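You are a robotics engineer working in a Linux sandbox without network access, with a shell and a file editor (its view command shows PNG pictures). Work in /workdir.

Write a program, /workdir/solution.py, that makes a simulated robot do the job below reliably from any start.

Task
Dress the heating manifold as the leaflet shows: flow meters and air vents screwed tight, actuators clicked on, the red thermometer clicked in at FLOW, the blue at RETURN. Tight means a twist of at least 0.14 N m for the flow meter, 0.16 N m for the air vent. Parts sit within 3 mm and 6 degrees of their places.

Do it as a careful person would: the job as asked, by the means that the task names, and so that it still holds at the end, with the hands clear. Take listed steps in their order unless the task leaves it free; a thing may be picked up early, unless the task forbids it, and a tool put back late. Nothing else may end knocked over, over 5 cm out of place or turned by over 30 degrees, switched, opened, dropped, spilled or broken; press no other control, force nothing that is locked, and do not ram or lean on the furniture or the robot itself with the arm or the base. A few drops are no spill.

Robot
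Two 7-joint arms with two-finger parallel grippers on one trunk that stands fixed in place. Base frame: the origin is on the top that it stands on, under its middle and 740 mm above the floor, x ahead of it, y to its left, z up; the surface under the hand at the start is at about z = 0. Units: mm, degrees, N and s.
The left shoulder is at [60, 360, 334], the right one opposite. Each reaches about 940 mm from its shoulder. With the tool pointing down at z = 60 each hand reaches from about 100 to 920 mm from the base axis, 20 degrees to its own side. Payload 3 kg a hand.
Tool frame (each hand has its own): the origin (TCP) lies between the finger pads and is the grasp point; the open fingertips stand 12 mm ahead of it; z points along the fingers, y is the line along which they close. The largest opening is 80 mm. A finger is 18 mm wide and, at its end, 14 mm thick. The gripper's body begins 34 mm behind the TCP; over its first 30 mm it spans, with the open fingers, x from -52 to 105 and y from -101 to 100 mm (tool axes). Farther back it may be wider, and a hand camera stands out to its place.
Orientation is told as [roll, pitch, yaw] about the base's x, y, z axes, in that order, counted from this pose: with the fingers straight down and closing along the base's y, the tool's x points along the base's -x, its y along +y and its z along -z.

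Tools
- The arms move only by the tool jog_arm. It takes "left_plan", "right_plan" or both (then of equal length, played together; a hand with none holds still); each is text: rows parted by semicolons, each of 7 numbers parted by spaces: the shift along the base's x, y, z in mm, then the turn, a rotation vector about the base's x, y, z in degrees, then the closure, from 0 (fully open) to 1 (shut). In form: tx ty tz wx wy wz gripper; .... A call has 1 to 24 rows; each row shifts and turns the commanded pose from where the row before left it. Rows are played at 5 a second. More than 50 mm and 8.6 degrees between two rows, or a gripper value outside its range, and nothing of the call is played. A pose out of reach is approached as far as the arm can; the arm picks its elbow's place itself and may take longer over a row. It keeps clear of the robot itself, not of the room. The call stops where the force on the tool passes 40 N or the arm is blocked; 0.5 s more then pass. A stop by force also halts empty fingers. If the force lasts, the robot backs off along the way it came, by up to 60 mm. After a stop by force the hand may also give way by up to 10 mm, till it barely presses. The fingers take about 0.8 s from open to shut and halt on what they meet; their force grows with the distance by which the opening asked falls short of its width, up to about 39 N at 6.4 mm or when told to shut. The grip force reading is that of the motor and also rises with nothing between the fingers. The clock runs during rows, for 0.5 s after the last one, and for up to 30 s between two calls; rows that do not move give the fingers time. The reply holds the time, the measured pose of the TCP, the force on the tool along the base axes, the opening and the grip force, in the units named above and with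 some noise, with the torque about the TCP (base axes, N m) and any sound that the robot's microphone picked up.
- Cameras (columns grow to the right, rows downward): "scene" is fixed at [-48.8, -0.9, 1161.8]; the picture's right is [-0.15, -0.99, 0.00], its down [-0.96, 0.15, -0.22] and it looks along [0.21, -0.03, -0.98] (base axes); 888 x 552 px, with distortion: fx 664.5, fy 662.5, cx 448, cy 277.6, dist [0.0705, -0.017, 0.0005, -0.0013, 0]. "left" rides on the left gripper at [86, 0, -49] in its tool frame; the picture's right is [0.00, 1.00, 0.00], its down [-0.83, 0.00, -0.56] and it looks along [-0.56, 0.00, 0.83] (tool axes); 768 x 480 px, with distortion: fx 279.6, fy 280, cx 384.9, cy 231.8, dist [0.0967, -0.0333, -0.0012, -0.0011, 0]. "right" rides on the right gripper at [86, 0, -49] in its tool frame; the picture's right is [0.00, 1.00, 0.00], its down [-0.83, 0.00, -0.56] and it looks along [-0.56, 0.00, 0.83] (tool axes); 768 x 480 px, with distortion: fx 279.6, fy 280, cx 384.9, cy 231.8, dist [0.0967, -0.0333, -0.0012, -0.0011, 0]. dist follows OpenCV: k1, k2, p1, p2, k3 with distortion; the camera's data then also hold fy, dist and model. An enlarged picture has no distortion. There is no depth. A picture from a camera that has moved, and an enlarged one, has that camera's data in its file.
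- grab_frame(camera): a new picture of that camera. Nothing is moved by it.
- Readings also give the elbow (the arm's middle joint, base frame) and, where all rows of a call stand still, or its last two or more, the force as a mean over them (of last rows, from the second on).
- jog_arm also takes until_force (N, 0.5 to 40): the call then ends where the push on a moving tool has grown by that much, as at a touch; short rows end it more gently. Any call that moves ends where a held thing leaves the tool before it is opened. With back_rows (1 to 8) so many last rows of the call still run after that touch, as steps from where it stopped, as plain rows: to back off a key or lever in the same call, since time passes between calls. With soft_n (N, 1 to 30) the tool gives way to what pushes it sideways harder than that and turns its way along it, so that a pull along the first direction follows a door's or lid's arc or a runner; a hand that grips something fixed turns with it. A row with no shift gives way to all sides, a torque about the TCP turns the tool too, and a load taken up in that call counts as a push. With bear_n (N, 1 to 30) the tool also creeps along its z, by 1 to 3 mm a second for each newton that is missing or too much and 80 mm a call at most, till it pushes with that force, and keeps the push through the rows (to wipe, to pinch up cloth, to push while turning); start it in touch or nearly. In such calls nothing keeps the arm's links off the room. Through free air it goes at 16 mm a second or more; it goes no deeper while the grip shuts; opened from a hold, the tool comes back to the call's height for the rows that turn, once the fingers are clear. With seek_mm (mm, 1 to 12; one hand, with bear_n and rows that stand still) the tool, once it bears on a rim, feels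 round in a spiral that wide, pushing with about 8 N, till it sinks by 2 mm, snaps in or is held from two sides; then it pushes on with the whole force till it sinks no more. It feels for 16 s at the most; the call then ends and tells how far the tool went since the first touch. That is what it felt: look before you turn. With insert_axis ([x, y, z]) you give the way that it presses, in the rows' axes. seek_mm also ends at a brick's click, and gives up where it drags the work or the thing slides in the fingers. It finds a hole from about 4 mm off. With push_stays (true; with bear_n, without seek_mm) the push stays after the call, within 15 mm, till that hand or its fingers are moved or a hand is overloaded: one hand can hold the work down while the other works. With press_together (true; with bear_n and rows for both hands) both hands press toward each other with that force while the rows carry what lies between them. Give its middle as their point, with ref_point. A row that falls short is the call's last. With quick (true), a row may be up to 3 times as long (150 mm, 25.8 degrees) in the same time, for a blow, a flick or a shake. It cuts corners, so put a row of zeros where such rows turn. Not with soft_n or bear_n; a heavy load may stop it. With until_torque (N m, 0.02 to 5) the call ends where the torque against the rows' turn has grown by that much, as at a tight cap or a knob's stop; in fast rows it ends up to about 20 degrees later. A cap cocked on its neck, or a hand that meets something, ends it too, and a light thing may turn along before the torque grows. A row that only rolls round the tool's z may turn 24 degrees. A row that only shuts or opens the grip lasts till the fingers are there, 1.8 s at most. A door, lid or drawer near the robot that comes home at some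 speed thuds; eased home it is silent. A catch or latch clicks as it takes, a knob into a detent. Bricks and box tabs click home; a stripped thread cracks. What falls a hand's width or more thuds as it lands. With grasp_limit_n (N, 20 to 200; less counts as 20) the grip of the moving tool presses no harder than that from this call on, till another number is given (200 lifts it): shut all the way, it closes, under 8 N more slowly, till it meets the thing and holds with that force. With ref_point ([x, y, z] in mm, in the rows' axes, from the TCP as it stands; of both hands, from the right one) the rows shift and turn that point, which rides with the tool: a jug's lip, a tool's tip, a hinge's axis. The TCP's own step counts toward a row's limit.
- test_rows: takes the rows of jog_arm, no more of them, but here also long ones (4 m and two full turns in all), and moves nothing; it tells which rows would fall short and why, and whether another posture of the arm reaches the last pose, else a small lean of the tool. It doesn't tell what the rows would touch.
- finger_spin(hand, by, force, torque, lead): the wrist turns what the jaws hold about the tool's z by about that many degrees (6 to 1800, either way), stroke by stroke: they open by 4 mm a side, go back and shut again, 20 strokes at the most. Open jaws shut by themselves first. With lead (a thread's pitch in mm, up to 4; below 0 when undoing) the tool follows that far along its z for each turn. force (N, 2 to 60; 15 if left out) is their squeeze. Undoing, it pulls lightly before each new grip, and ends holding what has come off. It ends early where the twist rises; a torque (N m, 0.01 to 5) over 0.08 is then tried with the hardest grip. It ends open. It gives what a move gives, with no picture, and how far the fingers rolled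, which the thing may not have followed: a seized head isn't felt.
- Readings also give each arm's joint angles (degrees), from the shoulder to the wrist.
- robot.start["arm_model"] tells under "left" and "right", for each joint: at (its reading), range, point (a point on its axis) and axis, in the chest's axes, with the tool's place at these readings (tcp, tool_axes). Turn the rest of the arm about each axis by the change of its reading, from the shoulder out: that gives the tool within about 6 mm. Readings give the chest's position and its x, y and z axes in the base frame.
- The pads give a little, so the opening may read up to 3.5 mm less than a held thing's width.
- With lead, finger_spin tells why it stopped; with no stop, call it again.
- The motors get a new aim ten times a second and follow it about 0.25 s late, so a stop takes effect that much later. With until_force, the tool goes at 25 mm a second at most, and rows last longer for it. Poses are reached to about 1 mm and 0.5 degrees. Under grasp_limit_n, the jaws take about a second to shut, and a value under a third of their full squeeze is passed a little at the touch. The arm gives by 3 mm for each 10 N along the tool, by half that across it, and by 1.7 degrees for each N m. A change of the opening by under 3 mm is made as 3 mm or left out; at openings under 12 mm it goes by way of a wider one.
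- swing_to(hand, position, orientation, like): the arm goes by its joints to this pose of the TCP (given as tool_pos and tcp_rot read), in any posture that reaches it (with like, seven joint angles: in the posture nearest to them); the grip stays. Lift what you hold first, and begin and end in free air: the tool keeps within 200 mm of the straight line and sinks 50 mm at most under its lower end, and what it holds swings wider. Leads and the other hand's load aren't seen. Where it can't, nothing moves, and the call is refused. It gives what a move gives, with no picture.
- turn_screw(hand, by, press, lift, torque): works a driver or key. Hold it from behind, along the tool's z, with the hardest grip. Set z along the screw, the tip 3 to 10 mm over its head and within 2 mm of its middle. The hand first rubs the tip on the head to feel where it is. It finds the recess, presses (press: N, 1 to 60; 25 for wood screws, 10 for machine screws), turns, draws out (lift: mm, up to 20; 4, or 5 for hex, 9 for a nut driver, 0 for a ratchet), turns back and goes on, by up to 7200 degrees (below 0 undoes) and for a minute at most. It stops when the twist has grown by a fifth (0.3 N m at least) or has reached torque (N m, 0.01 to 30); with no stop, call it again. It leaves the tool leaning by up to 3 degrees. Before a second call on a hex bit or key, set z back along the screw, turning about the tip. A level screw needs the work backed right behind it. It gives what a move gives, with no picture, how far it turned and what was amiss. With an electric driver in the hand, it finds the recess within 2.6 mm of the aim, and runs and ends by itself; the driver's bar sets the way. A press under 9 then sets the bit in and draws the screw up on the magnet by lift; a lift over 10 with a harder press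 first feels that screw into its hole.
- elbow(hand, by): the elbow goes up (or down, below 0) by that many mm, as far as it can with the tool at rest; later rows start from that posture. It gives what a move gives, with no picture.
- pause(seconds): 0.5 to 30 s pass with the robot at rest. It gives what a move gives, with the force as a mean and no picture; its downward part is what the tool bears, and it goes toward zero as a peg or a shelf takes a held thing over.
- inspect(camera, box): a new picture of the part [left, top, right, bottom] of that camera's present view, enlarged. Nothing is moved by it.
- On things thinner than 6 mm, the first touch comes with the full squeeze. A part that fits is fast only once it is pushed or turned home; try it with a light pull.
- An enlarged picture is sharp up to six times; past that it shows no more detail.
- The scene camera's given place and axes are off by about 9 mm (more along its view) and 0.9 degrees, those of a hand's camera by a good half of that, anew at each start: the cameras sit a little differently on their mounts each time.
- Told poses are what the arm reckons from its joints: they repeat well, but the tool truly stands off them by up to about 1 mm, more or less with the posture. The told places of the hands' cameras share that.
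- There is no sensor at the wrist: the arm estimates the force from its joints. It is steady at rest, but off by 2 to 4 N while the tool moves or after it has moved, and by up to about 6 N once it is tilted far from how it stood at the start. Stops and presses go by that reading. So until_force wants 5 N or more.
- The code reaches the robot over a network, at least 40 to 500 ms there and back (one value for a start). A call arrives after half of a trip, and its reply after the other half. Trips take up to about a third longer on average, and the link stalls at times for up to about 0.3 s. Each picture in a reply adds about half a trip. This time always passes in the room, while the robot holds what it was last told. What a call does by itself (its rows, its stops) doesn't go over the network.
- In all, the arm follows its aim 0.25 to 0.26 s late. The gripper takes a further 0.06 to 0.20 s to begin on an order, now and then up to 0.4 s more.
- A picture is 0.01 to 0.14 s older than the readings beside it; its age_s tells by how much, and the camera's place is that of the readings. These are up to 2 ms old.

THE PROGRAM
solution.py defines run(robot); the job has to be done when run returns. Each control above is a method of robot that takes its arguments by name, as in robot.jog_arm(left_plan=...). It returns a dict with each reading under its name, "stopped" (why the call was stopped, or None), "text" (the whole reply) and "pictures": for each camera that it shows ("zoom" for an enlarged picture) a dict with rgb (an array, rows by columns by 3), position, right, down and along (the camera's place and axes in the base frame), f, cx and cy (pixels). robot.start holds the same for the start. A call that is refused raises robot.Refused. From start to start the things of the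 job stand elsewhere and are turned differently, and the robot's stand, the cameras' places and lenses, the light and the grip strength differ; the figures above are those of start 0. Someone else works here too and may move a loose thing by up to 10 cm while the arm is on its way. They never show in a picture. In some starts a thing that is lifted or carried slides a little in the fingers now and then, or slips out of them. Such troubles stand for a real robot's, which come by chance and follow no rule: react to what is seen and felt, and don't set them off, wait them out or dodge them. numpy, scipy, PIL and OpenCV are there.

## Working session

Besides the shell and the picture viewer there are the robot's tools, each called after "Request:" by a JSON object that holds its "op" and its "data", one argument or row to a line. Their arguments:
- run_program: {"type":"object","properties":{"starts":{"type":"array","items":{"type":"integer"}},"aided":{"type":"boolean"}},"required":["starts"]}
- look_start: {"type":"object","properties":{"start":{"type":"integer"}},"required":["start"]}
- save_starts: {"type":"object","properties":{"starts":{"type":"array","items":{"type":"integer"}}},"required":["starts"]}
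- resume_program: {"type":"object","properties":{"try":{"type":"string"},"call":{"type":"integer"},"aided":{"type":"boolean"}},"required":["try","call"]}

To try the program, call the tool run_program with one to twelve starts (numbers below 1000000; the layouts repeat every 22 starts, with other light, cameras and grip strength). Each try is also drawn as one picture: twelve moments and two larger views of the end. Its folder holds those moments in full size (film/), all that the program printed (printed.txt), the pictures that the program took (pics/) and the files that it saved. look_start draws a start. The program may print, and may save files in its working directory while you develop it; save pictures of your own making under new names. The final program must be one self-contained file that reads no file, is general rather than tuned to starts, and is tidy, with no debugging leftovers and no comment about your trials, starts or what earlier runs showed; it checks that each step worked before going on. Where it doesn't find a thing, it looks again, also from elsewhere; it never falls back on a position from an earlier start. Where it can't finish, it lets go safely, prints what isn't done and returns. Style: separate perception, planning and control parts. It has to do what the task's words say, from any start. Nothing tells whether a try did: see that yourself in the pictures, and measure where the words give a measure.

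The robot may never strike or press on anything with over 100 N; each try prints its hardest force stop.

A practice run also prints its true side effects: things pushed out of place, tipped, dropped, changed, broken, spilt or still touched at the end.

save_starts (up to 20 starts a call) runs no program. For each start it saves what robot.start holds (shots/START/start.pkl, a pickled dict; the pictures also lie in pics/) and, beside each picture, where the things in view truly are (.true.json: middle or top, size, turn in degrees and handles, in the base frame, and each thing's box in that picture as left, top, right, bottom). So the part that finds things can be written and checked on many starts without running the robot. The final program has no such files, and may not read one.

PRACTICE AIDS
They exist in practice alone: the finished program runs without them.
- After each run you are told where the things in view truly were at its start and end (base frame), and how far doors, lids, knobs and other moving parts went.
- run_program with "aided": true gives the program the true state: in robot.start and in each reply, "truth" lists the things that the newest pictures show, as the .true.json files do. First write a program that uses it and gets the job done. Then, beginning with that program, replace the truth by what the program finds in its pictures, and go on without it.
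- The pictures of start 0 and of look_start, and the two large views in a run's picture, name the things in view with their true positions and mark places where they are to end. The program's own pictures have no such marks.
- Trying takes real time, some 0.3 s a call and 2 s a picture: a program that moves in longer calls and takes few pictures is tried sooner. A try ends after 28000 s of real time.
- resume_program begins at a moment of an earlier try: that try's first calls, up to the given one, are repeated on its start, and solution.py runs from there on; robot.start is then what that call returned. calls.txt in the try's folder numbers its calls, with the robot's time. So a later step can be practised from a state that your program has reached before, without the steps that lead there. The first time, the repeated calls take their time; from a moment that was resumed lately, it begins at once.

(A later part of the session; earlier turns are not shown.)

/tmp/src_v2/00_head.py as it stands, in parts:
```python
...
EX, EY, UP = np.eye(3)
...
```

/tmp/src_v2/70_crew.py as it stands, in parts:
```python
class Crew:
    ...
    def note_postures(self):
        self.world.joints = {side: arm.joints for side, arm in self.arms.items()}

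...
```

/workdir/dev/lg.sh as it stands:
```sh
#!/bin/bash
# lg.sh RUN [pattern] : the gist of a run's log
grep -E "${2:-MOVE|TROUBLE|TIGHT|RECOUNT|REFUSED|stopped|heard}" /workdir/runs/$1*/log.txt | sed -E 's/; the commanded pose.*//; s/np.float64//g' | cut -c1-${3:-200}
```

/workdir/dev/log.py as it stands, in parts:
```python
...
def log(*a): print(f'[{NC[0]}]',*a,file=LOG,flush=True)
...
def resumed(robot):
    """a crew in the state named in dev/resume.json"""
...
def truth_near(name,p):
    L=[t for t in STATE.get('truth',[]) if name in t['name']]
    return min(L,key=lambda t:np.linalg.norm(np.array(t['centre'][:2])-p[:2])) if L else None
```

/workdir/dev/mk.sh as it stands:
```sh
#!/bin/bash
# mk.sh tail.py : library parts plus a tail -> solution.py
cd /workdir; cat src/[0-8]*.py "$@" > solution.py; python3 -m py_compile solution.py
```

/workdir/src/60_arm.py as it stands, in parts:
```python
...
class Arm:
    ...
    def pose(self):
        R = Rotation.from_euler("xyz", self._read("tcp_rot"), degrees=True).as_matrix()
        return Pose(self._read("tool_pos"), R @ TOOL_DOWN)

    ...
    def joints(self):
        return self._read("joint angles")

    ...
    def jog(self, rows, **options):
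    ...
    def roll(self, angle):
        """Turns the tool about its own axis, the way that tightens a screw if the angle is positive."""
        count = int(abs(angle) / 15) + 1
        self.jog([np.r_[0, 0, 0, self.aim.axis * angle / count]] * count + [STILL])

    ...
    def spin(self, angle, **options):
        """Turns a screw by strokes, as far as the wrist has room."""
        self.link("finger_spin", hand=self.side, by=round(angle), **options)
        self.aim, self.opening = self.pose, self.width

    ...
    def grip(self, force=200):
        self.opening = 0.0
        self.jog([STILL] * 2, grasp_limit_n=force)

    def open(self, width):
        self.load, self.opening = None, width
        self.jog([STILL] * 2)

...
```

Request:
{"op": "run_program", "data": {
  "starts": [48,57,49,45]
}}

```text
start 48: the program ran to its end; ended at 1925 s after 949 calls; force stops 0; side effects: none; picture: runs/037_start48/film.png
truly, at the start (base frame, mm): locking collar middle [161.0, 6.0, 8.0], turned 3.0 degrees; adapter ring middle [231.0, -421.0, 6.0], turned -19.0 degrees; locking collar middle [336.0, 186.0, 8.0], turned 21.0 degrees; adapter ring middle [463.0, -316.0, 6.0], turned -49.0 degrees; locking collar middle [307.0, 307.0, 8.0], turned -20.0 degrees; adapter ring middle [567.0, -500.0, 6.0], turned -11.0 degrees; locking collar middle [165.0, -123.0, 8.0], turned -40.0 degrees; adapter ring middle [181.0, -340.0, 6.0], turned -76.0 degrees; flow meter middle [361.0, 110.0, 28.0], turned -102.0 degrees; valve actuator middle [325.0, -392.0, 21.0], turned 142.0 degrees; flow meter middle [135.0, 120.0, 11.0], turned -8.0 degrees; valve actuator middle [290.0, -547.0, 21.0], turned 30.0 degrees; flow meter middle [498.0, 76.0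, 28.0], turned -121.0 degrees; valve actuator middle [418.0, -389.0, 21.0], turned -150.0 degrees; flow meter middle [262.0, 145.0, 11.0], turned -121.0 degrees; valve actuator middle [431.0, -516.0, 21.0], turned -72.0 degrees
truly, at the end (base frame, mm): locking collar middle [375.0, -66.0, 74.0], turned 34.0 degrees; adapter ring middle [285.0, -216.0, 72.0], turned 35.0 degrees; locking collar middle [375.0, -165.0, 74.0], turned 38.0 degrees; adapter ring middle [285.0, -116.0, 72.0], turned 130.0 degrees; locking collar middle [375.0, -115.0, 74.0], turned -31.0 degrees; locking collar middle [375.0, -215.0, 74.0], turned 150.0 degrees; adapter ring middle [285.0, -165.0, 72.0], turned 23.0 degrees; flow meter middle [375.0, -65.0, 94.0], turned -150.0 degrees; valve actuator middle [285.0, -215.0, 93.0], turned 3.0 degrees; flow meter middle [375.0, -165.0, 94.0], turned -161.0 degrees; valve actuator middle [285.0, -115.0, 93.0], turned 91.0 degrees; flow meter middle [375.0, -115.0, 94.0], turned 119.0 degrees; valve actuator middle [285.0, -165.0, 93.0], turned -15.0 degrees; flow meter middle [375.0, -215.0, 94.0], turned -177.0 degrees; valve actuator middle [285.0, -65.0, 93.0], turned 96.0 degrees; air vent middle [375.0, -280.0, 93.0], turned -102.0 degrees
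The manifold is dressed.
calls 942 t 1924.8 cpu 164

start 57: the program ran to its end; ended at 2450 s after 1077 calls; force stops 0; side effects: none; picture: runs/037_start57/film.png
truly, at the start (base frame, mm): locking collar middle [519.0, 155.0, 8.0], turned 54.0 degrees; adapter ring middle [190.0, -126.0, 6.0], turned -121.0 degrees; locking collar middle [166.0, 118.0, 8.0], turned 14.0 degrees; adapter ring middle [350.0, -395.0, 6.0], turned -12.0 degrees; locking collar middle [139.0, 29.0, 8.0], turned -14.0 degrees; adapter ring middle [183.0, -284.0, 6.0], turned -168.0 degrees; locking collar middle [326.0, 248.0, 8.0], turned -135.0 degrees; adapter ring middle [236.0, -554.0, 6.0], turned -62.0 degrees; flow meter middle [442.0, 90.0, 28.0], turned -94.0 degrees; valve actuator middle [290.0, -395.0, 27.0], turned -88.0 degrees; flow meter middle [290.0, 137.0, 11.0], turned 134.0 degrees; valve actuator middle [348.0, -497.0, 21.0], turned -158.0 degrees; flow meter middle [379.0, 132.0, 11.0], turned -95.0 degrees; valve actuator middle [582.0, -438.0, 21.0], turned 128.0 degrees; flow meter middle [446.0, 230.0, 11.0], turned -53.0 degrees; valve actuator middle [452.0, -493.0, 21.0], turned -74.0 degrees
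truly, at the end (base frame, mm): locking collar middle [375.0, -66.0, 74.0], turned 54.0 degrees; adapter ring middle [285.0, -65.0, 72.0], turned 115.0 degrees; locking collar middle [375.0, -215.0, 74.0], turned 162.0 degrees; adapter ring middle [284.0, -165.0, 72.0], turned 28.0 degrees; locking collar middle [375.0, -165.0, 74.0], turned -116.0 degrees; adapter ring middle [285.0, -116.0, 72.0], turned 168.0 degrees; locking collar middle [374.0, -115.0, 74.0], turned -117.0 degrees; adapter ring middle [285.0, -215.0, 72.0], turned -102.0 degrees; flow meter middle [375.0, -65.0, 94.0], turned -100.0 degrees; valve actuator middle [285.0, -65.0, 93.0], turned -112.0 degrees; flow meter middle [375.0, -215.0, 94.0], turned 50.0 degrees; valve actuator middle [285.0, -165.0, 93.0], turned -9.0 degrees; flow meter middle [375.0, -115.0, 94.0], turned 173.0 degrees; valve actuator middle [285.0, -215.0, 93.0], turned -6.0 degrees; flow meter middle [375.0, -165.0, 94.0], turned -148.0 degrees; valve actuator middle [285.0, -115.0, 93.0], turned -28.0 degrees
Trying again: the fingers did not close on the blue thermometer.
The manifold is dressed.
calls 1077 t 2450.1 cpu 174

start 49: the program ran to its end; ended at 2216 s after 1151 calls; force stops 0; side effects: none; picture: runs/037_start49/film.png
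truly, at the start (base frame, mm): locking collar middle [77.0, 241.0, 8.0], turned 19.0 degrees; adapter ring middle [190.0, -63.0, 6.0], turned 35.0 degrees; locking collar middle [214.0, 336.0, 8.0], turned -160.0 degrees; adapter ring middle [213.0, -248.0, 6.0], turned 145.0 degrees; locking collar middle [561.0, 159.0, 8.0], turned -147.0 degrees; adapter ring middle [454.0, -497.0, 6.0], turned 129.0 degrees; locking collar middle [174.0, 107.0, 8.0], turned 153.0 degrees; flow meter middle [365.0, 119.0, 11.0], turned -28.0 degrees; valve actuator middle [236.0, -361.0, 21.0], turned 171.0 degrees; flow meter middle [363.0, 265.0, 11.0], turned 68.0 degrees; valve actuator middle [328.0, -356.0, 21.0], turned -165.0 degrees; flow meter middle [336.0, 192.0, 28.0], turned -56.0 degrees; valve actuator middle [411.0, -312.0, 27.0], turned -90.0 degrees; flow meter middle [548.0, 230.0, 11.0], turned 148.0 degrees; valve actuator middle [333.0, -519.0, 21.0], turned 109.0 degrees; air vent middle [487.0, -130.0, 27.0], turned -85.0 degrees
truly, at the end (base frame, mm): locking collar middle [375.0, -166.0, 74.0], turned 9.0 degrees; adapter ring middle [285.0, -115.0, 72.0], turned -2.0 degrees; locking collar middle [375.0, -65.0, 74.0], turned 80.0 degrees; adapter ring middle [285.0, -66.0, 72.0], turned 102.0 degrees; locking collar middle [375.0, -115.0, 74.0], turned 21.0 degrees; locking collar middle [375.0, -15.0, 74.0], turned -79.0 degrees; adapter ring middle [286.0, -165.0, 72.0], turned 156.0 degrees; flow meter middle [375.0, -165.0, 94.0], turned -10.0 degrees; valve actuator middle [285.0, -165.0, 93.0], turned 11.0 degrees; flow meter middle [375.0, -65.0, 94.0], turned 10.0 degrees; valve actuator middle [285.0, -115.0, 93.0], turned -58.0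 degrees; flow meter middle [375.0, -15.0, 94.0], turned -62.0 degrees; valve actuator middle [285.0, -15.0, 93.0], turned -102.0 degrees; flow meter middle [375.0, -115.0, 94.0], turned -82.0 degrees; valve actuator middle [285.0, -65.0, 93.0], turned -91.0 degrees; air vent middle [375.0, -230.0, 93.0], turned 161.0 degrees
The fingers slip on the flow meter 3 before it is felt to be tight.
The manifold is dressed.
calls 1149 t 2216.3 cpu 145

start 45: the program ran to its end; ended at 2307 s after 1103 calls; force stops 0; side effects: none; picture: runs/037_start45/film.png
truly, at the start (base frame, mm): locking collar middle [25.0, 125.0, 8.0], turned -104.0 degrees; adapter ring middle [82.0, -138.0, 6.0], turned 173.0 degrees; locking collar middle [465.0, 212.0, 8.0], turned 6.0 degrees; adapter ring middle [122.0, -250.0, 6.0], turned -98.0 degrees; locking collar middle [139.0, -134.0, 8.0], turned 20.0 degrees; locking collar middle [338.0, 180.0, 8.0], turned 162.0 degrees; adapter ring middle [379.0, -490.0, 6.0], turned -24.0 degrees; flow meter middle [294.0, 88.0, 28.0], turned -110.0 degrees; valve actuator middle [216.0, -391.0, 27.0], turned -85.0 degrees; flow meter middle [257.0, 192.0, 11.0], turned 107.0 degrees; valve actuator middle [292.0, -433.0, 27.0], turned -96.0 degrees; flow meter middle [227.0, 86.0, 11.0], turned 178.0 degrees; valve actuator middle [381.0, -388.0, 21.0], turned -18.0 degrees; flow meter middle [354.0, 107.0, 11.0], turned 92.0 degrees; valve actuator middle [503.0, -399.0, 21.0], turned 28.0 degrees; air vent middle [404.0, -194.0, 27.0], turned -75.0 degrees
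truly, at the end (base frame, mm): locking collar middle [325.0, -215.0, 74.0], turned 56.0 degrees; adapter ring middle [235.0, -115.0, 72.0], turned 83.0 degrees; locking collar middle [326.0, -65.0, 74.0], turned -114.0 degrees; adapter ring middle [235.0, -215.0, 72.0], turned -153.0 degrees; locking collar middle [325.0, -115.0, 74.0], turned 98.0 degrees; adapter ring middle [235.0, -165.0, 72.0], turned 44.0 degrees; locking collar middle [325.0, -165.0, 74.0], turned 174.0 degrees; adapter ring middle [235.0, -65.0, 72.0], turned 2.0 degrees; flow meter middle [325.0, -65.0, 94.0], turned -158.0 degrees; valve actuator middle [235.0, -115.0, 93.0], turned -41.0 degrees; flow meter middle [325.0, -115.0, 94.0], turned -59.0 degrees; valve actuator middle [235.0, -65.0, 93.0], turned 0.0 degrees; flow meter middle [325.0, -215.0, 94.0], turned 74.0 degrees; valve actuator middle [235.0, -165.0, 93.0], turned 15.0 degrees; flow meter middle [325.0, -165.0, 94.0], turned -48.0 degrees; valve actuator middle [235.0, -215.0, 93.0], turned 16.0 degrees
Trying again: the locking collar is not where it was expected.
The manifold is dressed.
calls 1096 t 2307.2 cpu 200
```

```bash
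cd /workdir; for r in 48 57 49 45; do echo == $r; dev/lg.sh 037_start$r "TROUBLE|TIGHT|RECOUNT|stopped \(|thud|crack|hook" 220; done
```

```text
== 48
[50] RECOUNT gone [] new 20 missing [] cpu 66
[50] MOVE adapter ring ^ left hook [ 181.1 -341.1    5.5] tilt 0 -> [ 233.  -371.1    5.5] cost 3.3 2.0 cpu 75
[55] TROUBLE swing_to was refused: it found no way there; nothing moved
[56] TROUBLE swing_to was refused: it found no way there; nothing moved
[57] TROUBLE swing_to was refused: it found no way there; nothing moved
[636] TROUBLE swing_to was refused: it found no way there; nothing moved
[830] TROUBLE swing_to was refused: it found no way there; nothing moved
[830] TROUBLE swing_to was refused: it found no way there; nothing moved
[848] TROUBLE swing_to was refused: it found no way there; nothing moved
== 57
[50] RECOUNT gone [] new 20 missing [] cpu 62
[77] TROUBLE the fingers did not close on the blue thermometer
[86] RECOUNT gone [] new [('blue thermometer', [447.0, 37.0, 12.0], 47)] missing [] cpu 67
[86] MOVE adapter ring ^ left hook [ 182.8 -284.5    5.5] tilt 0 -> [ 182.8 -224.5    5.5] cost 2.4 2.4 cpu 77
== 49
[50] RECOUNT gone [] new 20 missing [] cpu 65
[789] TROUBLE swing_to was refused: it found no way there; nothing moved
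[833] TROUBLE swing_to was refused: it found no way there; nothing moved
== 45
[48] RECOUNT gone [] new 20 missing [] cpu 67
[63] TROUBLE swing_to was refused: it found no way there; nothing moved
[63] TROUBLE swing_to was refused: it found no way there; nothing moved
[65] TROUBLE swing_to was refused: it found no way there; nothing moved
[78] MOVE adapter ring ^ right hook [ 121.1 -249.4    5.5] tilt 0 -> [  43.1 -204.4    5.5] cost 4.8 3.8 cpu 86
[483] TROUBLE swing_to was refused: it found no way there; nothing moved
[484] TROUBLE swing_to was refused: it found no way there; nothing moved
[485] TROUBLE swing_to was refused: it found no way there; nothing moved
[486] TROUBLE swing_to was refused: it found no way there; nothing moved
[568] TROUBLE the locking collar is not where it was expected
[575] RECOUNT gone [] new [('locking collar', [294.0, 263.0, 8.0], 0)] missing [] cpu 119
```

View /workdir/runs/037_start57/film.png

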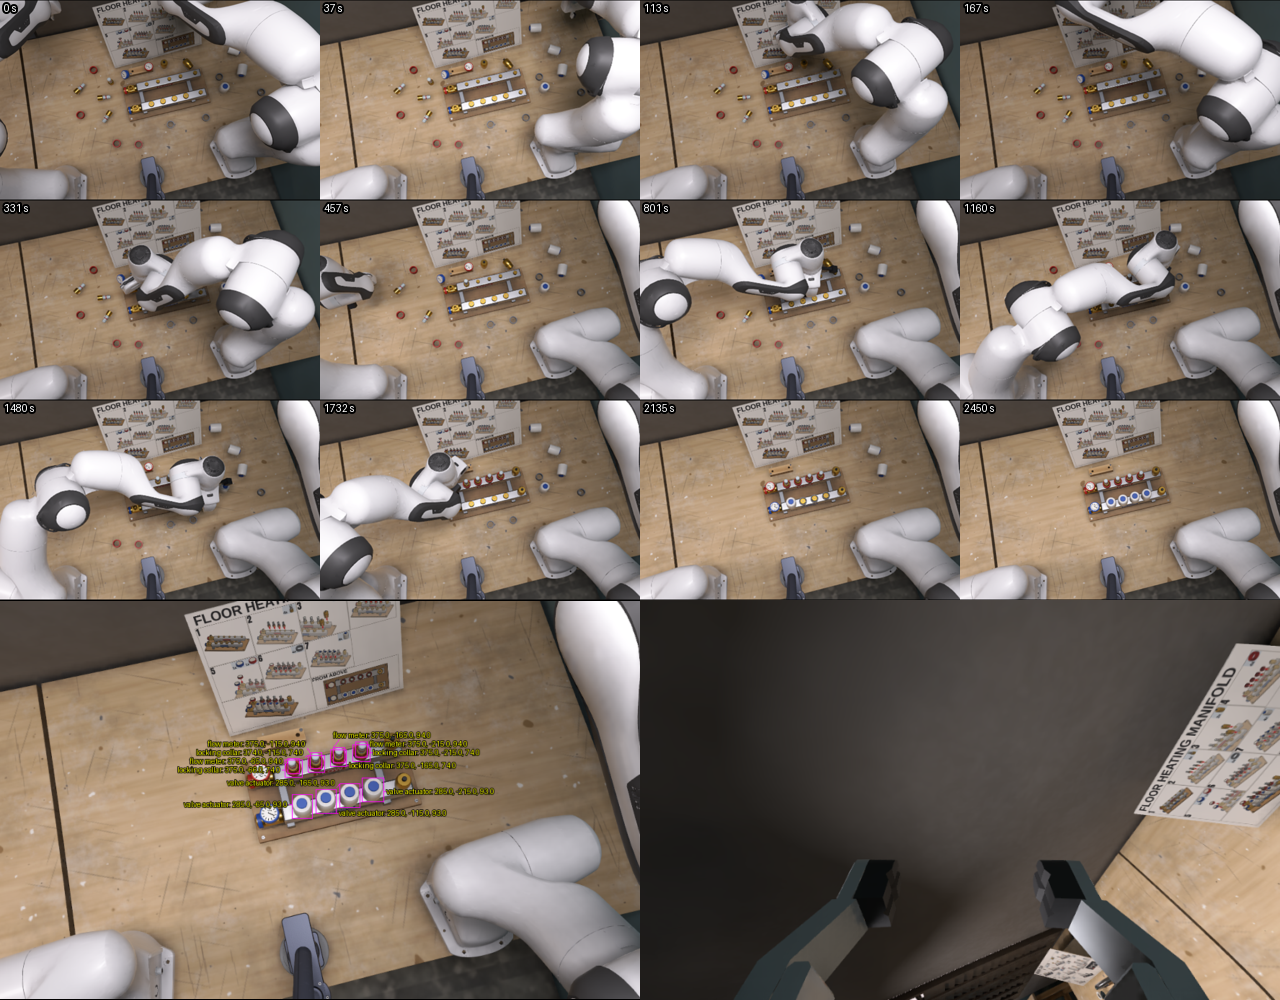

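```bash
cd /workdir && grep -n "TIGHT" dev/log.py dev/lg.sh solution.py runs/037_start49/solution.py | head -20; grep -c TIGHT runs/037*/log.txt; grep -n "across" solution.py src/75_handling.py | tail; cat dev/lg.sh; ls -la solution.py dev/log.py runs/037_start49/solution.py
```

```text
dev/lg.sh:3:grep -E "${2:-MOVE|TROUBLE|TIGHT|RECOUNT|REFUSED|stopped|heard}" /workdir/runs/$1*/log.txt | sed -E 's/; the commanded pose.*//; s/np.float64//g' | cut -c1-${3:-200}
solution.py:1942:    TIGHTENING = {METER: (Grip(24, 25), 38, 0.14), VENT: (Grip(32, 37), 31, 0.16)}
solution.py:1954:        elif part.perched and move.seat and self.kind in self.TIGHTENING and part.pose.p[2] < move.seat.pose.p[2] + 2:
solution.py:2079:        if self.kind in self.TIGHTENING:
solution.py:2175:        arm, (grip, squeeze, tight), twists = self.arm, self.TIGHTENING[self.kind], []
solution.py:2215:        if self.kind in self.TIGHTENING:
runs/037_start49/solution.py:1942:    TIGHTENING = {METER: (Grip(24, 25), 38, 0.14), VENT: (Grip(32, 37), 31, 0.16)}
runs/037_start49/solution.py:1954:        elif part.perched and move.seat and self.kind in self.TIGHTENING and part.pose.p[2] < move.seat.pose.p[2] + 2:
runs/037_start49/solution.py:2079:        if self.kind in self.TIGHTENING:
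runs/037_start49/solution.py:2175:        arm, (grip, squeeze, tight), twists = self.arm, self.TIGHTENING[self.kind], []
runs/037_start49/solution.py:2215:        if self.kind in self.TIGHTENING:
runs/037_start45/log.txt:0
runs/037_start48/log.txt:0
runs/037_start49/log.txt:0
runs/037_start57/log.txt:0
solution.py:515:def across(view, points, tangents):
solution.py:528:    points, pixels, normals = points[seen], pixels[seen], across(view, points[seen], tangents[seen])
solution.py:669:    normals = across(view, points, tangents) * 1.3 * blur
solution.py:1128:    """Fingers across a part: its width between them, the height on its axis where they meet it, how far they lean
solution.py:2173:        """Goes on by short strokes, with the fingers across the bar, until the twist that they leave standing
solution.py:2176:        across = angle_about(-UP, arm.aim.R[:, 1], pose.R[:, 0]) % 180
solution.py:2177:        half = arm.make_room_to_roll(25, np.array([across - 180, across]))
src/75_handling.py:237:        """Goes on by short strokes, with the fingers across the bar, until the twist that they leave standing
src/75_handling.py:240:        across = angle_about(-UP, arm.aim.R[:, 1], pose.R[:, 0]) % 180
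src/75_handling.py:241:        half = arm.make_room_to_roll(25, np.array([across - 180, across]))
#!/bin/bash
# lg.sh RUN [pattern] : the gist of a run's log
grep -E "${2:-MOVE|TROUBLE|TIGHT|RECOUNT|REFUSED|stopped|heard}" /workdir/runs/$1*/log.txt | sed -E 's/; the commanded pose.*//; s/np.float64//g' | cut -c1-${3:-200}
-rw-r--r-- 1 agent agent   4248 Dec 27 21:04 dev/log.py
-rw-r--r-- 1 agent agent 115057 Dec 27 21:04 runs/037_start49/solution.py
-rw-r--r-- 1 agent agent 115057 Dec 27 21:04 solution.py
```

```bash
cd /workdir && cat > dev/tight.py <<'EOF'
import re,sys,glob,numpy as np
for d in sorted(sum((glob.glob('/workdir/runs/'+a+'*') for a in sys.argv[1:]),[])):
    L=[l for l in open(d+'/log.txt')]; cur=None; out=[]
    T=lambda l: float(re.search(r' T (-?[\d.]+)',l)[1])
    for i,l in enumerate(L):
        if 'MOVE' in l: cur=[l.split('MOVE ')[1].split(' h')[0],[],[],[]]; out.append(cur)
        if re.search(r"grasp_limit_n': (38|31|3\d)\}",l) and i+2<len(L) and ' T ' in L[i+2]:
            cur[1].append(round(T(L[i+1])-T(L[i+2]),2)); cur[2].append(T(L[i+1])); cur[3].append(float(re.search(r' w ([\d.]+)',L[i+1])[1]))
    print(d.split('/')[-1])
    for n,r,h,w in out:
        if r: print('  %-24s n=%2d mean %.2f held %.2f w %.1f'%(n,len(r),np.mean(r),np.mean(h),np.mean(w)),r)
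EOF
python3 dev/tight.py 037
```

```text
037_start45
  flow meter 1 left        n= 4 mean 0.17 held 0.17 w 22.8 [0.08, 0.12, 0.27, 0.22]
  flow meter 2 right       n= 4 mean 0.21 held 0.36 w 23.0 [0.2, 0.16, 0.26, 0.22]
  flow meter 3 left        n= 4 mean 0.23 held 0.18 w 23.0 [0.26, 0.2, 0.25, 0.2]
  flow meter 4 left        n= 7 mean 0.13 held 0.17 w 23.0 [0.09, 0.19, 0.05, 0.2, 0.01, 0.16, 0.22]
  air vent at FLOW left    n= 4 mean 0.41 held 0.42 w 31.6 [0.44, 0.43, 0.41, 0.34]
  air vent at RETURN left  n= 7 mean 0.06 held 0.17 w 31.4 [-0.13, 0.0, -0.14, -0.09, -0.09, 0.49, 0.39]
037_start48
  flow meter 1 left        n= 4 mean 0.19 held 0.26 w 23.0 [0.07, 0.31, 0.13, 0.25]
  flow meter 2 left        n= 4 mean 0.22 held 0.26 w 23.0 [0.28, 0.22, 0.09, 0.31]
  flow meter 3 left        n= 4 mean 0.27 held 0.33 w 22.9 [0.19, 0.25, 0.33, 0.3]
  flow meter 4 right       n= 4 mean 0.18 held 0.13 w 22.8 [0.18, 0.23, 0.19, 0.1]
  air vent at FLOW left    n= 4 mean 0.39 held 0.46 w 31.3 [0.45, 0.46, 0.19, 0.45]
  air vent at RETURN left  n= 4 mean 0.44 held 0.50 w 31.3 [0.42, 0.48, 0.46, 0.39]
037_start49
  flow meter 1 right       n= 7 mean 0.12 held 0.18 w 23.0 [0.01, 0.13, 0.04, 0.05, 0.31, 0.11, 0.16]
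  flow meter 2 right       n= 4 mean 0.20 held 0.23 w 23.0 [0.11, 0.31, 0.1, 0.26]
  flow meter 3 left        n=16 mean 0.06 held 0.00 w 23.0 [0.09, 0.04, 0.03, 0.03, 0.05, 0.11, 0.06, 0.1, 0.02, 0.05, 0.03, 0.09, 0.06, 0.08, 0.05, 0.03]
  flow meter 4 right       n= 4 mean 0.16 held 0.27 w 22.6 [0.13, 0.16, 0.17, 0.16]
  air vent at FLOW left    n= 4 mean 0.17 held 0.05 w 31.4 [0.18, 0.18, 0.15, 0.16]
  air vent at RETURN left  n= 4 mean 0.19 held 0.12 w 31.2 [0.21, 0.19, 0.17, 0.18]
037_start57
  flow meter 1 right       n= 4 mean 0.15 held 0.11 w 22.8 [0.13, 0.14, 0.16, 0.17]
  flow meter 2 left        n= 5 mean 0.14 held 0.17 w 23.1 [0.12, 0.13, 0.17, 0.12, 0.16]
  flow meter 3 left        n= 4 mean 0.18 held 0.18 w 22.9 [0.17, 0.23, 0.16, 0.17]
  flow meter 4 right       n= 4 mean 0.15 held 0.15 w 22.8 [0.14, 0.09, 0.23, 0.13]
  air vent at FLOW left    n= 4 mean 0.33 held 0.35 w 30.9 [0.35, 0.32, 0.29, 0.35]
  air vent at RETURN left  n= 4 mean 0.35 held 0.38 w 31.2 [0.41, 0.34, 0.36, 0.3]
```

```bash
cd /workdir && for r in 45 48 49 57; do echo == $r; grep -h "finger_spin" runs/037_start$r/log.txt | grep torque | sed -E 's/.*finger_spin (.) .*fingers rolled/\1/' | cut -c1-150; done; grep -n "flow meter 3" runs/037_start49/log.txt; dev/L 037_start49 $(grep "MOVE flow meter 3" runs/037_start49/log.txt | sed -E 's/\[([0-9]+)\].*/\1/') 9999 200 | head -60
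```

```text
== 45
l: 267.0 | strokes: 4 | stopped: the twist at the wrist rose to the torque asked for
r: 260.0 | strokes: 5 | stopped: the twist at the wrist rose to the torque asked for
l: 256.0 | strokes: 4 | stopped: the twist at the wrist rose to the torque asked for
l: 281.0 | strokes: 4 | stopped: the twist at the wrist rose to the torque asked for
l: 129.0 | strokes: 4 | stopped: the twist at the wrist rose to the torque asked for
l: 420.0 | strokes: 7
== 48
l: 116.0 | strokes: 3 | stopped: the twist at the wrist rose to the torque asked for
l: 220.0 | strokes: 4 | stopped: the twist at the wrist rose to the torque asked for
l: 54.0 | strokes: 3 | stopped: the twist at the wrist rose to the torque asked for
r: 90.0 | strokes: 3 | stopped: the twist at the wrist rose to the torque asked for
l: 32.0 | strokes: 2 | stopped: the twist at the wrist rose to the torque asked for
l: 44.0 | strokes: 3 | stopped: the twist at the wrist rose to the torque asked for
== 49
r: 218.0 | strokes: 4 | stopped: the twist at the wrist rose to the torque asked for
r: 303.0 | strokes: 4 | stopped: the twist at the wrist rose to the torque asked for
l: 87.0 | strokes: 4 | stopped: the twist at the wrist rose to the torque asked for
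r: 256.0 | strokes: 5 | stopped: the twist at the wrist rose to the torque asked for
l: 32.0 | strokes: 2 | stopped: the twist at the wrist rose to the torque asked for
l: 64.0 | strokes: 3 | stopped: the twist at the wrist rose to the torque asked for
== 57
r: 116.0 | strokes: 4 | stopped: it turns too hard, or the strokes slip, at about 0.23 N m
l: 160.0 | strokes: 5 | stopped: the twist at the wrist rose to the torque asked for
l: 184.0 | strokes: 4 | stopped: the twist at the wrist rose to the torque asked for
r: 129.0 | strokes: 5 | stopped: the twist at the wrist rose to the torque asked for
l: 79.0 | strokes: 3 | stopped: the twist at the wrist rose to the torque asked for
l: 12.0 | strokes: 2 | stopped: the twist at the wrist rose to the torque asked for
244:[264] MOVE flow meter 3 left h44 t0 s0 r0 [430.3 250.7  28. ] tilt 0 -> [ 374.4 -114.6   94.5] cost 0.1 0.0 cpu 78
[264]   locate_resting flow meter d=[0.3 0.7 0. ] ang=0.0 s=0.88
[264] MOVE flow meter 3 left h44 t0 s0 r0 [430.3 250.7  28. ] tilt 0 -> [ 374.4 -114.6   94.5] cost 0.1 0.0 cpu 78
[265]   jog_arm l  t=557 [436.1 255.5 109.3] F [-1.1  1.5 -1. ] w 29.8 q7 16.8 T 0.41 
[266]   swing_to l  t=558 [437.1 254.8 200.3] F [0.2 2.9 0. ] w 29.8 q7 22.0 T 0.46 
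[267]   swing_to l  t=560 [419.5 269.4 131.6] F [0.3 1.6 1.5] w 29.8 q7 19.9 T 0.37 
[268]   swing_to l  t=561 [423.8 277.3 101.6] F [0.3 0.9 0.8] w 29.8 q7 18.4 T 0.21 
[269]   swing_to l  t=563 [430.1 250.8 108.9] F [-0.4  1.2 -0.4] w 29.8 q7 17.0 T -0.17 
[270]   jog_arm l  t=564 [430.2 250.7 109. ] F [-0.2  1.2 -0.1] w 29.8 q7 17.0 T -0.17 
[271]   locate_resting flow meter d=[-0.4 -0.2  0. ] ang=0.0 s=0.84
[272]   jog_arm l  t=565 [430.1 250.6 101.2] F [-0.1  0.1  1.3] w 29.8 q7 17.3 T -0.01 
[273] * jog_arm l {'until_force': 14} t=568 [430.2 250.7  43.9] F [0.7 0.3 0.9] w 29.8 q7 17.6 T -0.01 
[274] * jog_arm l {'grasp_limit_n': 200} t=570 [430.2 250.7  43.9] F [0.6 0.2 0.9] w 15.4 q7 17.6 T -0.02 
[275]   jog_arm l  t=571 [430.  250.5 109.5] F [ 1.9 -0.5 -1. ] w 15.4 q7 16.9 T -0.06 
[276]   swing_to l  t=573 [440.5  26.1 161.5] F [ 1.3  1.  -0.6] w 15.4 q7 -32.1 T 0.02 
[277]   swing_to l  t=575 [ 373.7 -114.5  199.8] F [ 1.   0.  -0.3] w 15.4 q7 -62.7 T 0.02 
[278]   swing_to l  t=576 [ 374.7 -114.8  168.9] F [ 0.5 -0.7 -0.9] w 15.4 q7 -62.4 T 0.01 
[279]   jog_arm l  t=576 [ 374.6 -114.6  168.6] F [ 0.5 -0.7 -0.8] w 15.4 q7 -62.4 T 0.02 
[280]   locate_held d=[-0.9 -0.  -0.3] ang=[ 0.3 -0.1  0. ] s=0.77
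[281]   locate_guide d=[ 0.5 -0.2 -0. ]
[282] * jog_arm l {'until_force': 16} t=580 [ 374.7 -114.7  126.5] F [ 0.1 -0.5  0. ] w 15.4 q7 -62.0 T 0.01 
[283]   jog_arm l  t=581 [ 374.8 -114.7  126.5] F [ 0.3 -0.3  0.1] w 15.4 q7 -62.0 T 0.01 
[284] * jog_arm l {'bear_n': 8} t=584 [ 375.2 -114.7  115. ] F [-1.5  4.3  7.3] w 15.4 q7 -61.9 T 0.09 
[285]   jog_arm l  t=586 [ 375.1 -114.6  115. ] F [0.3 1.  0.7] w 26.5 q7 -61.9 T 0.08 
[286]   jog_arm l  t=587 [ 374.8 -115.5  112.4] F [0.  0.7 0.5] w 26.5 q7 -61.8 T 0.05 
[287]   jog_arm l  t=588 [ 374.2 -115.   114.8] F [ 0.3 -0.3 -1.6] w 26.5 q7 -61.8 T -0.06 
[288] * jog_arm l {'until_force': 10} t=589 [ 374.2 -114.9  114.7] F [ 0.4 -0.3 -1.7] w 26.5 q7 -61.8 T -0.07 
[291]   jog_arm l  t=590 [ 374.2 -114.9  114.7] F [ 0.2 -0.3 -1.4] w 26.5 q7 -61.8 T -0.08 
[292] * finger_spin l {'by': 986, 'force': 15, 'lead': 1.5} t=650 [ 375.1 -115.4  110.6] F [ 0.   1.5 -1. ] w 25.6 q7 -128.6 T -0.04 fingers rolled: 986.0 | strokes: 7
[293] * finger_spin l {'by': 480, 'force': 15, 'lead': 1.5, 'torque': 0.25} t=682 [ 375.  -114.6  110.7] F [-1.2  0.4 -0.1] w 25.3 q7 -45.1 T -0.03 fingers rolled: 87.0 | strokes: 4 | stopped: the twi
[296]   jog_arm l  t=684 [ 375.2 -114.4  111.1] F [ 1.   0.1 -0.8] w 25.3 q7 -21.5 T -0.21 
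[297]   jog_arm l  t=685 [ 375.2 -114.4  111.1] F [ 1.   0.1 -0.9] w 34.4 q7 -21.5 T -0.18 
[298]   jog_arm l  t=686 [ 375.  -115.3  111.4] F [ 0.6  0.6 -1. ] w 34.4 q7 -21.8 T -0.06 
[299] * jog_arm l {'until_force': 10} t=687 [ 373.8 -115.6   91.7] F [0.2 1.3 1.1] w 34.4 q7 -20.6 T 0.08 
[300]   jog_arm l  t=688 [ 374.3 -115.3   91.6] F [ 0.6  0.4 -0.8] w 34.4 q7 1.2 T 0.02 
[301] * jog_arm l {'grasp_limit_n': 38} t=690 [ 374.8 -115.3   91.7] F [ 1.7  0.8 -1.1] w 22.5 q7 1.1 T 0.02 
[302]   jog_arm l  t=691 [ 374.8 -115.6   91.8] F [ 0.4  1.3 -0.5] w 23.0 q7 -43.1 T 0.0 
[303]   jog_arm l  t=692 [ 374.8 -115.6   91.8] F [ 0.1  1.  -0.6] w 34.0 q7 -43.1 T -0.09 
[304]   jog_arm l  t=694 [ 374.8 -115.2   91.5] F [ 0.1  1.1 -0.7] w 34.0 q7 1.4 T -0.06 
[305] * jog_arm l {'grasp_limit_n': 38} t=695 [ 374.8 -115.2   91.4] F [ 0.1  0.7 -0.8] w 22.8 q7 0.9 T -0.06 
[306]   jog_arm l  t=697 [ 374.6 -115.6   91.6] F [ 0.1  0.7 -1.8] w 23.0 q7 -42.9 T -0.01 
[307]   jog_arm l  t=698 [ 374.5 -115.6   91.5] F [-0.1  0.1 -2.1] w 34.0 q7 -42.9 T -0.05 
[308]   jog_arm l  t=700 [ 375.  -115.4   91.6] F [-0.3  0.7  0.4] w 34.0 q7 1.2 T -0.2 
[309] * jog_arm l {'grasp_limit_n': 38} t=701 [ 375.  -115.4   91.6] F [-1.3  0.7 -0.2] w 22.5 q7 1.1 T -0.18 
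[310]   jog_arm l  t=703 [ 374.7 -115.3   91.7] F [ 0.2  2.  -0.3] w 23.0 q7 -43.0 T 0.11 
[311]   jog_arm l  t=704 [ 374.7 -115.3   91.7] F [ 0.1  1.8 -0.1] w 34.0 q7 -43.0 T 0.08 
[312]   jog_arm l  t=706 [ 374.6 -115.5   91.8] F [-0.2  0.6 -1.1] w 34.0 q7 1.6 T -0.1 
[313] * jog_arm l {'grasp_limit_n': 38} t=707 [ 374.9 -115.4   91.8] F [ 1.1  0.7 -1.6] w 22.5 q7 1.6 T -0.12 
[314]   jog_arm l  t=708 [ 374.4 -116.1   91.9] F [-0.1 -1.  -0.7] w 23.0 q7 -42.6 T 0.09 
[315]   jog_arm l  t=710 [ 374.7 -115.1   91.9] F [-0.7  0.8 -0.1] w 34.0 q7 -42.7 T 0.06 
[316]   jog_arm l  t=711 [ 375.1 -115.6   91.5] F [-0.6  1.5 -0.5] w 34.0 q7 1.7 T 0.0 
[317] * jog_arm l {'grasp_limit_n': 38} t=713 [ 375.1 -115.5   91.5] F [-0.7  1.6 -0.2] w 22.8 q7 1.7 T 0.02 
[318]   jog_arm l  t=714 [ 374.8 -115.3   91.7] F [0.1 1.5 0.1] w 23.0 q7 -42.9 T 0.07 
[319]   jog_arm l  t=715 [ 374.7 -115.3   91.6] F [ 0.2  2.2 -0.3] w 34.0 q7 -42.9 T 0.02 
[320]   jog_arm l  t=717 [ 375.  -115.7   92.2] F [ 0.3  0.4 -1.6] w 34.0 q7 1.3 T -0.16 
[321] * jog_arm l {'grasp_limit_n': 38} t=718 [ 374.9 -115.7   91.3] F [1.  0.5 0.1] w 22.8 q7 1.7 T -0.08 
[322]   jog_arm l  t=720 [ 374.4 -115.7   91.5] F [-0.2  1.3  0.2] w 23.0 q7 -43.7 T 0.1 
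[323]   jog_arm l  t=721 [ 374.4 -115.7   91.5] F [ 0.3  1.  -0.2] w 34.0 q7 -43.7 T -0.01 
[324]   jog_arm l  t=723 [ 374.7 -115.2   92.1] F [ 0.2  0.6 -0.5] w 34.0 q7 1.1 T -0.13 
[325] * jog_arm l {'grasp_limit_n': 38} t=724 [ 374.9 -115.    92.1] F [0.8 1.6 0. ] w 22.5 q7 1.1 T -0.2 
[326]   jog_arm l  t=726 [ 374.7 -115.7   92.2] F [ 1.  -0.4 -0.7] w 23.0 q7 -43.3 T -0.12 
```

```bash
cd /workdir && dev/L 037_start49 358 372 160; ls runs/037_start49/state0264.pkl; sed -n 360,366p runs/037_start49/calls.txt; grep "MOVE air vent at" runs/037_start49/log.txt runs/037_start48/log.txt runs/037_start45/log.txt; dev/L 037_start45 $(grep "MOVE air vent at RET" runs/037_start45/log.txt | sed -E 's/\[([0-9]+)\].*/\1/') 9999 230 | head -50 | tail -36
```

```text
[358]   jog_arm l  t=771 [ 374.6 -115.6   91.9] F [ 1.   2.5 -0.6] w 23.0 q7 -43.0 T -0.14 
[359]   jog_arm l  t=772 [ 374.5 -115.6   91.8] F [ 0.1  1.5 -0.5] w 34.0 q7 -43.0 T -0.19 
[360]   jog_arm l  t=774 [ 374.6 -115.6   91.6] F [-0.3  0.5 -0.3] w 34.0 q7 1.1 T -0.03 
[361] * jog_arm l {'grasp_limit_n': 38} t=775 [ 374.8 -115.4   91.5] F [-0.5 -0.7 -0.3] w 22.8 q7 1.3 T -0.04 
[362]   jog_arm l  t=777 [ 374.7 -115.3   91.7] F [ 0.8  0.3 -0.8] w 23.0 q7 -42.6 T 0.04 
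[363]   jog_arm l  t=778 [ 374.7 -115.3   91.6] F [ 0.5  0.4 -1.2] w 34.0 q7 -42.6 T 0.01 
[364]   jog_arm l  t=779 [ 374.7 -115.3   91.5] F [ 0.4  0.5 -1.1] w 30.0 q7 -42.6 T 0.01 
[365]   jog_arm l  t=780 [ 374.1 -115.6  169. ] F [ 0.7  0.1 -0.7] w 30.0 q7 -47.6 T -0.17 
[366]   locate_fitted flow meter d=[-0.2  0.1 -0.1] ang=0.1 s=0.84
[366] MOVE flow meter ~ right pinch9 [364.1 118.6  11. ] tilt 97 -> [330. 250.  11.] cost 0.7 0.3 cpu 80
[367]   swing_to l  t=784 [591.5  85.  530.3] F [ 0.  -0.5 -0.9] w 30.0 q7 -67.9 T -0.05 
[368]   swing_to l  t=786 [386.  387.8 914.5] F [-1.3 -1.1 -1.8] w 30.0 q7 -89.2 T 0.01 
[369]   jog_arm r  t=788 [ 385.2 -332.   915.6] F [ 1.9  0.5 -1.9] w 72.1 q7 -89.7 T 0.47 
[370]   swing_to r  t=790 [583.4 -69.4 577.2] F [ 1.2  1.  -0.3] w 72.1 q7 -53.3 T 0.16 
[371]   swing_to r  t=792 [496.9  91.4 281.8] F [ 1.6 -0.6 -0.3] w 72.1 q7 -26.4 T -0.02 
[372]   swing_to r  t=794 [364.3 118.   85.3] F [ 1.1 -1.  -0.7] w 72.1 q7 -8.7 T 0.04 
runs/037_start49/state0264.pkl
360 773.7 s jog_arm
361 775.1 s jog_arm
362 776.7 s jog_arm
363 777.9 s jog_arm
364 778.9 s jog_arm
365 780.2 s jog_arm
366 780.3 s inspect
runs/037_start49/log.txt:[459] MOVE air vent at FLOW left h37 t0 s0 r0 [ 485.8 -129.7   27. ] tilt 0 -> [ 374.4 -229.6   93.5] cost 0.4 0.0 cpu 83
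runs/037_start49/log.txt:[534] MOVE air vent at RETURN left h37 t0 s0 r0 [480.4 550.   27. ] tilt 0 -> [ 284.4 -229.5   93.5] cost 0.0 0.1 cpu 86
runs/037_start48/log.txt:[338] MOVE air vent at FLOW left h37 t0 s0 r0 [ 477.6 -209.    27. ] tilt 0 -> [ 376.  -280.8   93.5] cost 0.3 0.0 cpu 89
runs/037_start48/log.txt:[391] MOVE air vent at RETURN left h37 t0 s0 r0 [ 465.9 -260.7   27. ] tilt 0 -> [ 286.  -280.8   93.5] cost 0.2 0.2 cpu 90
runs/037_start45/log.txt:[421] MOVE air vent at FLOW left h37 t0 s0 r0 [ 415.6 -284.4   27. ] tilt 0 -> [ 325.2 -279.8   93.5] cost 0.1 0.0 cpu 110
runs/037_start45/log.txt:[472] MOVE air vent at RETURN left h37 t0 s0 r0 [ 403.2 -193.7   27. ] tilt 0 -> [ 235.2 -280.    93.5] cost 0.1 0.5 cpu 112
[484] TROUBLE swing_to was refused: it found no way there; nothing moved
[484]   swing_to l  t=1166 [ 280.9 -263.   170.7] F [-1.7 -0.8 -0.2] w 31.6 q7 -66.5 T 0.2 
[485] TROUBLE swing_to was refused: it found no way there; nothing moved
[485]   swing_to l  t=1168 [ 258.3 -271.5  165.7] F [-1.1 -1.2  1.2] w 31.6 q7 -56.3 T 0.1 
[486] TROUBLE swing_to was refused: it found no way there; nothing moved
[486]   jog_arm l  t=1169 [ 234.9 -279.4  162.2] F [-1.3 -1.5  1. ] w 31.6 q7 -44.8 T 0.09 
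[487]   jog_arm l  t=1170 [ 235.1 -279.3  162.2] F [-1.4 -1.3  1. ] w 31.6 q7 -44.8 T 0.09 
[488]   locate_held d=[-0.5  0.2 -0.3] ang=[ 0.2  0.6 -0. ] s=0.67
[489]   locate_guide d=[-0.7 -0.  -0. ]
[490] * jog_arm l {'until_force': 16} t=1174 [ 235.3 -280.3  119.3] F [-2.4 -1.  -0.8] w 31.6 q7 -44.3 T 0.28 
[491]   jog_arm l  t=1175 [ 235.3 -280.3  119.4] F [-2.5 -0.9 -0.7] w 31.6 q7 -44.3 T 0.27 
[492] * jog_arm l {'bear_n': 8} t=1178 [ 235.8 -279.7  107.5] F [-3.6  2.2  5.8] w 31.6 q7 -44.1 T 0.25 
[493]   jog_arm l  t=1180 [ 235.8 -279.7  107.5] F [-2.6 -1.1  0.2] w 41.6 q7 -44.1 T 0.26 
[494]   jog_arm l  t=1181 [ 235.5 -280.8  104.7] F [-1.3 -1.7 -1.8] w 41.6 q7 -44.0 T 0.26 
[495]   jog_arm l  t=1182 [ 234.8 -280.7  107.3] F [-1.8 -1.8  0.7] w 41.6 q7 -43.8 T 0.17 
[496] * jog_arm l {'until_force': 10} t=1183 [ 234.8 -280.7  107.2] F [-2.  -1.7  0.7] w 41.6 q7 -43.8 T 0.17 
[499]   jog_arm l  t=1185 [ 235.  -280.3  107.9] F [-2.8 -2.3 -0.5] w 41.6 q7 -75.9 T 0.03 
[500] * finger_spin l {'by': 869, 'force': 15, 'lead': 1.5} t=1251 [ 236.1 -280.1  105.4] F [-2.5 -1.4 -0.3] w 48.4 q7 -88.1 T 0.05 fingers rolled: 390.0 | strokes: 8
[501] * finger_spin l {'by': 480, 'force': 15, 'lead': 1.5, 'torque': 0.25} t=1317 [ 235.3 -279.9  103.7] F [-2.2 -2.   0.7] w 48.8 q7 -92.6 T 0.08 fingers rolled: 420.0 | strokes: 7
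[504]   jog_arm l  t=1319 [ 235.  -279.9  103.5] F [-1.9 -1.8 -0.9] w 48.8 q7 -31.1 T 0.06 
[505]   jog_arm l  t=1320 [ 235.  -279.9  103.5] F [-1.6 -2.6 -1.5] w 41.6 q7 -31.1 T 0.04 
[506]   jog_arm l  t=1321 [ 234.4 -280.8  103.1] F [-2.3 -0.6 -0.6] w 41.6 q7 -31.5 T 0.06 
[507] * jog_arm l {'until_force': 10} t=1322 [ 234.5 -280.8  103.3] F [-2.3 -0.5 -0.5] w 41.6 q7 -31.5 T 0.06 
[508]   jog_arm l  t=1324 [ 235.5 -280.7  103. ] F [-1.9 -0.2  0.3] w 41.6 q7 -8.9 T 0.03 
[509] * jog_arm l {'grasp_limit_n': 31} t=1325 [ 235.7 -280.7  102.9] F [-2.3 -0.5  0.6] w 31.6 q7 -9.0 T 0.05 
[510]   jog_arm l  t=1328 [ 235.1 -280.2  102.7] F [-0.7  0.2 -0.6] w 31.6 q7 -54.5 T 0.06 
[511]   jog_arm l  t=1330 [ 234.5 -280.7  102.9] F [-2.6  0.7  0. ] w 42.4 q7 -54.5 T 0.19 
[512]   jog_arm l  t=1331 [ 234.7 -280.7  102.9] F [-2.6 -0.9  1.7] w 42.4 q7 -8.9 T 0.12 
[513] * jog_arm l {'grasp_limit_n': 31} t=1333 [ 235.3 -280.7  103.2] F [-1.4  0.2  1.3] w 31.2 q7 -9.3 T 0.11 
[514]   jog_arm l  t=1334 [ 234.8 -280.2  102.9] F [-2.1  0.4  1.2] w 31.2 q7 -54.9 T 0.05 
[515]   jog_arm l  t=1336 [ 234.8 -280.2  102.9] F [-2.4 -0.4  1. ] w 42.0 q7 -54.9 T 0.05 
[516]   jog_arm l  t=1337 [ 234.8 -280.7  102.7] F [ 0.  -1.2 -0.3] w 42.0 q7 -9.1 T 0.18 
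[517] * jog_arm l {'grasp_limit_n': 31} t=1339 [ 235.4 -280.8  103. ] F [ 0.8 -1.8 -0.1] w 31.6 q7 -9.2 T 0.18 
[518]   jog_arm l  t=1341 [ 234.9 -280.5  102.7] F [-1.   0.6 -0.2] w 31.6 q7 -54.6 T 0.08 
[519]   jog_arm l  t=1343 [ 234.9 -280.9  103.1] F [-1.9 -2.2 -0.8] w 41.6 q7 -54.7 T 0.22 
[520]   jog_arm l  t=1345 [ 234.8 -280.4  103. ] F [-2.6  0.2  0.5] w 41.6 q7 -9.7 T -0.05 
```

```bash
cd /workdir && cat dev/resume.json; echo '{"start":49,"state":"037_start49/state0264.pkl","call":363}' > dev/resume.json; cat > dev/t_x.py <<'EOF'
def run(robot):
    c,seats=resumed(robot); a=c.arms['left']; c.note_postures(); P=a.pose.p*[1,1,0]+66.5*UP; w=24
    def yaw():
        c.link('grab_frame',camera='left'); t=truth_near('flow meter',P); return t and (t['yaw'],t['centre'][2])
    def rows(angle,n): return [np.r_[0,0,0,a.aim.axis*angle/n]]*n
    def strokes(tag,n,lim,fwd):
        out=[];pre=[];stops=[]
        for i in range(n):
            a.roll(-50); a.grip(lim); t0=a.twist; g=a.link.readings['left_gripper_force']; q=a.joints[6]; r=fwd(); t=a.twist; stops.append(round(float(q-a.joints[6]))); a.open(w+10); out.append(t-a.twist); pre.append(t-t0)
            left=50-(q-a.joints[6])*1.13
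            if left>8: a.roll(left)
        print(tag,'limit',lim,'grip',g,'diffs',np.round(out,2).tolist(),'mean %.3f'%np.mean(out),'vs before %.3f'%np.mean(pre),stops,yaw(),a.link.heard)
    print(yaw())
    strokes('still',6,38,lambda:a.roll(50))
    strokes('still',6,200,lambda:a.roll(50))
    strokes('nostill',6,200,lambda:a.jog(rows(50,4)))
    strokes('fast',6,200,lambda:a.jog(rows(48,2)))
    strokes('slow end',6,200,lambda:a.jog(rows(44,3)+rows(6,6)))
    strokes('creep end',6,200,lambda:a.jog(rows(48,4)+rows(2,8)))
    for lim in (.15,.25,.35):
        strokes('until %g'%lim,5,200,lambda:a.jog(rows(50,12),until_torque=lim))
    for tq in (.3,.5,1.):
        a.spin(60,force=60,torque=tq); print(tq,[l for l in a.link.readings['text'].splitlines() if 'rolled' in l or 'stop' in l or 'heard' in l],yaw())
EOF
dev/mk.sh dev/log.py dev/t_x.py
```

```text
{"start":26,"state":"035_start26/state0108.pkl","call":137}
```

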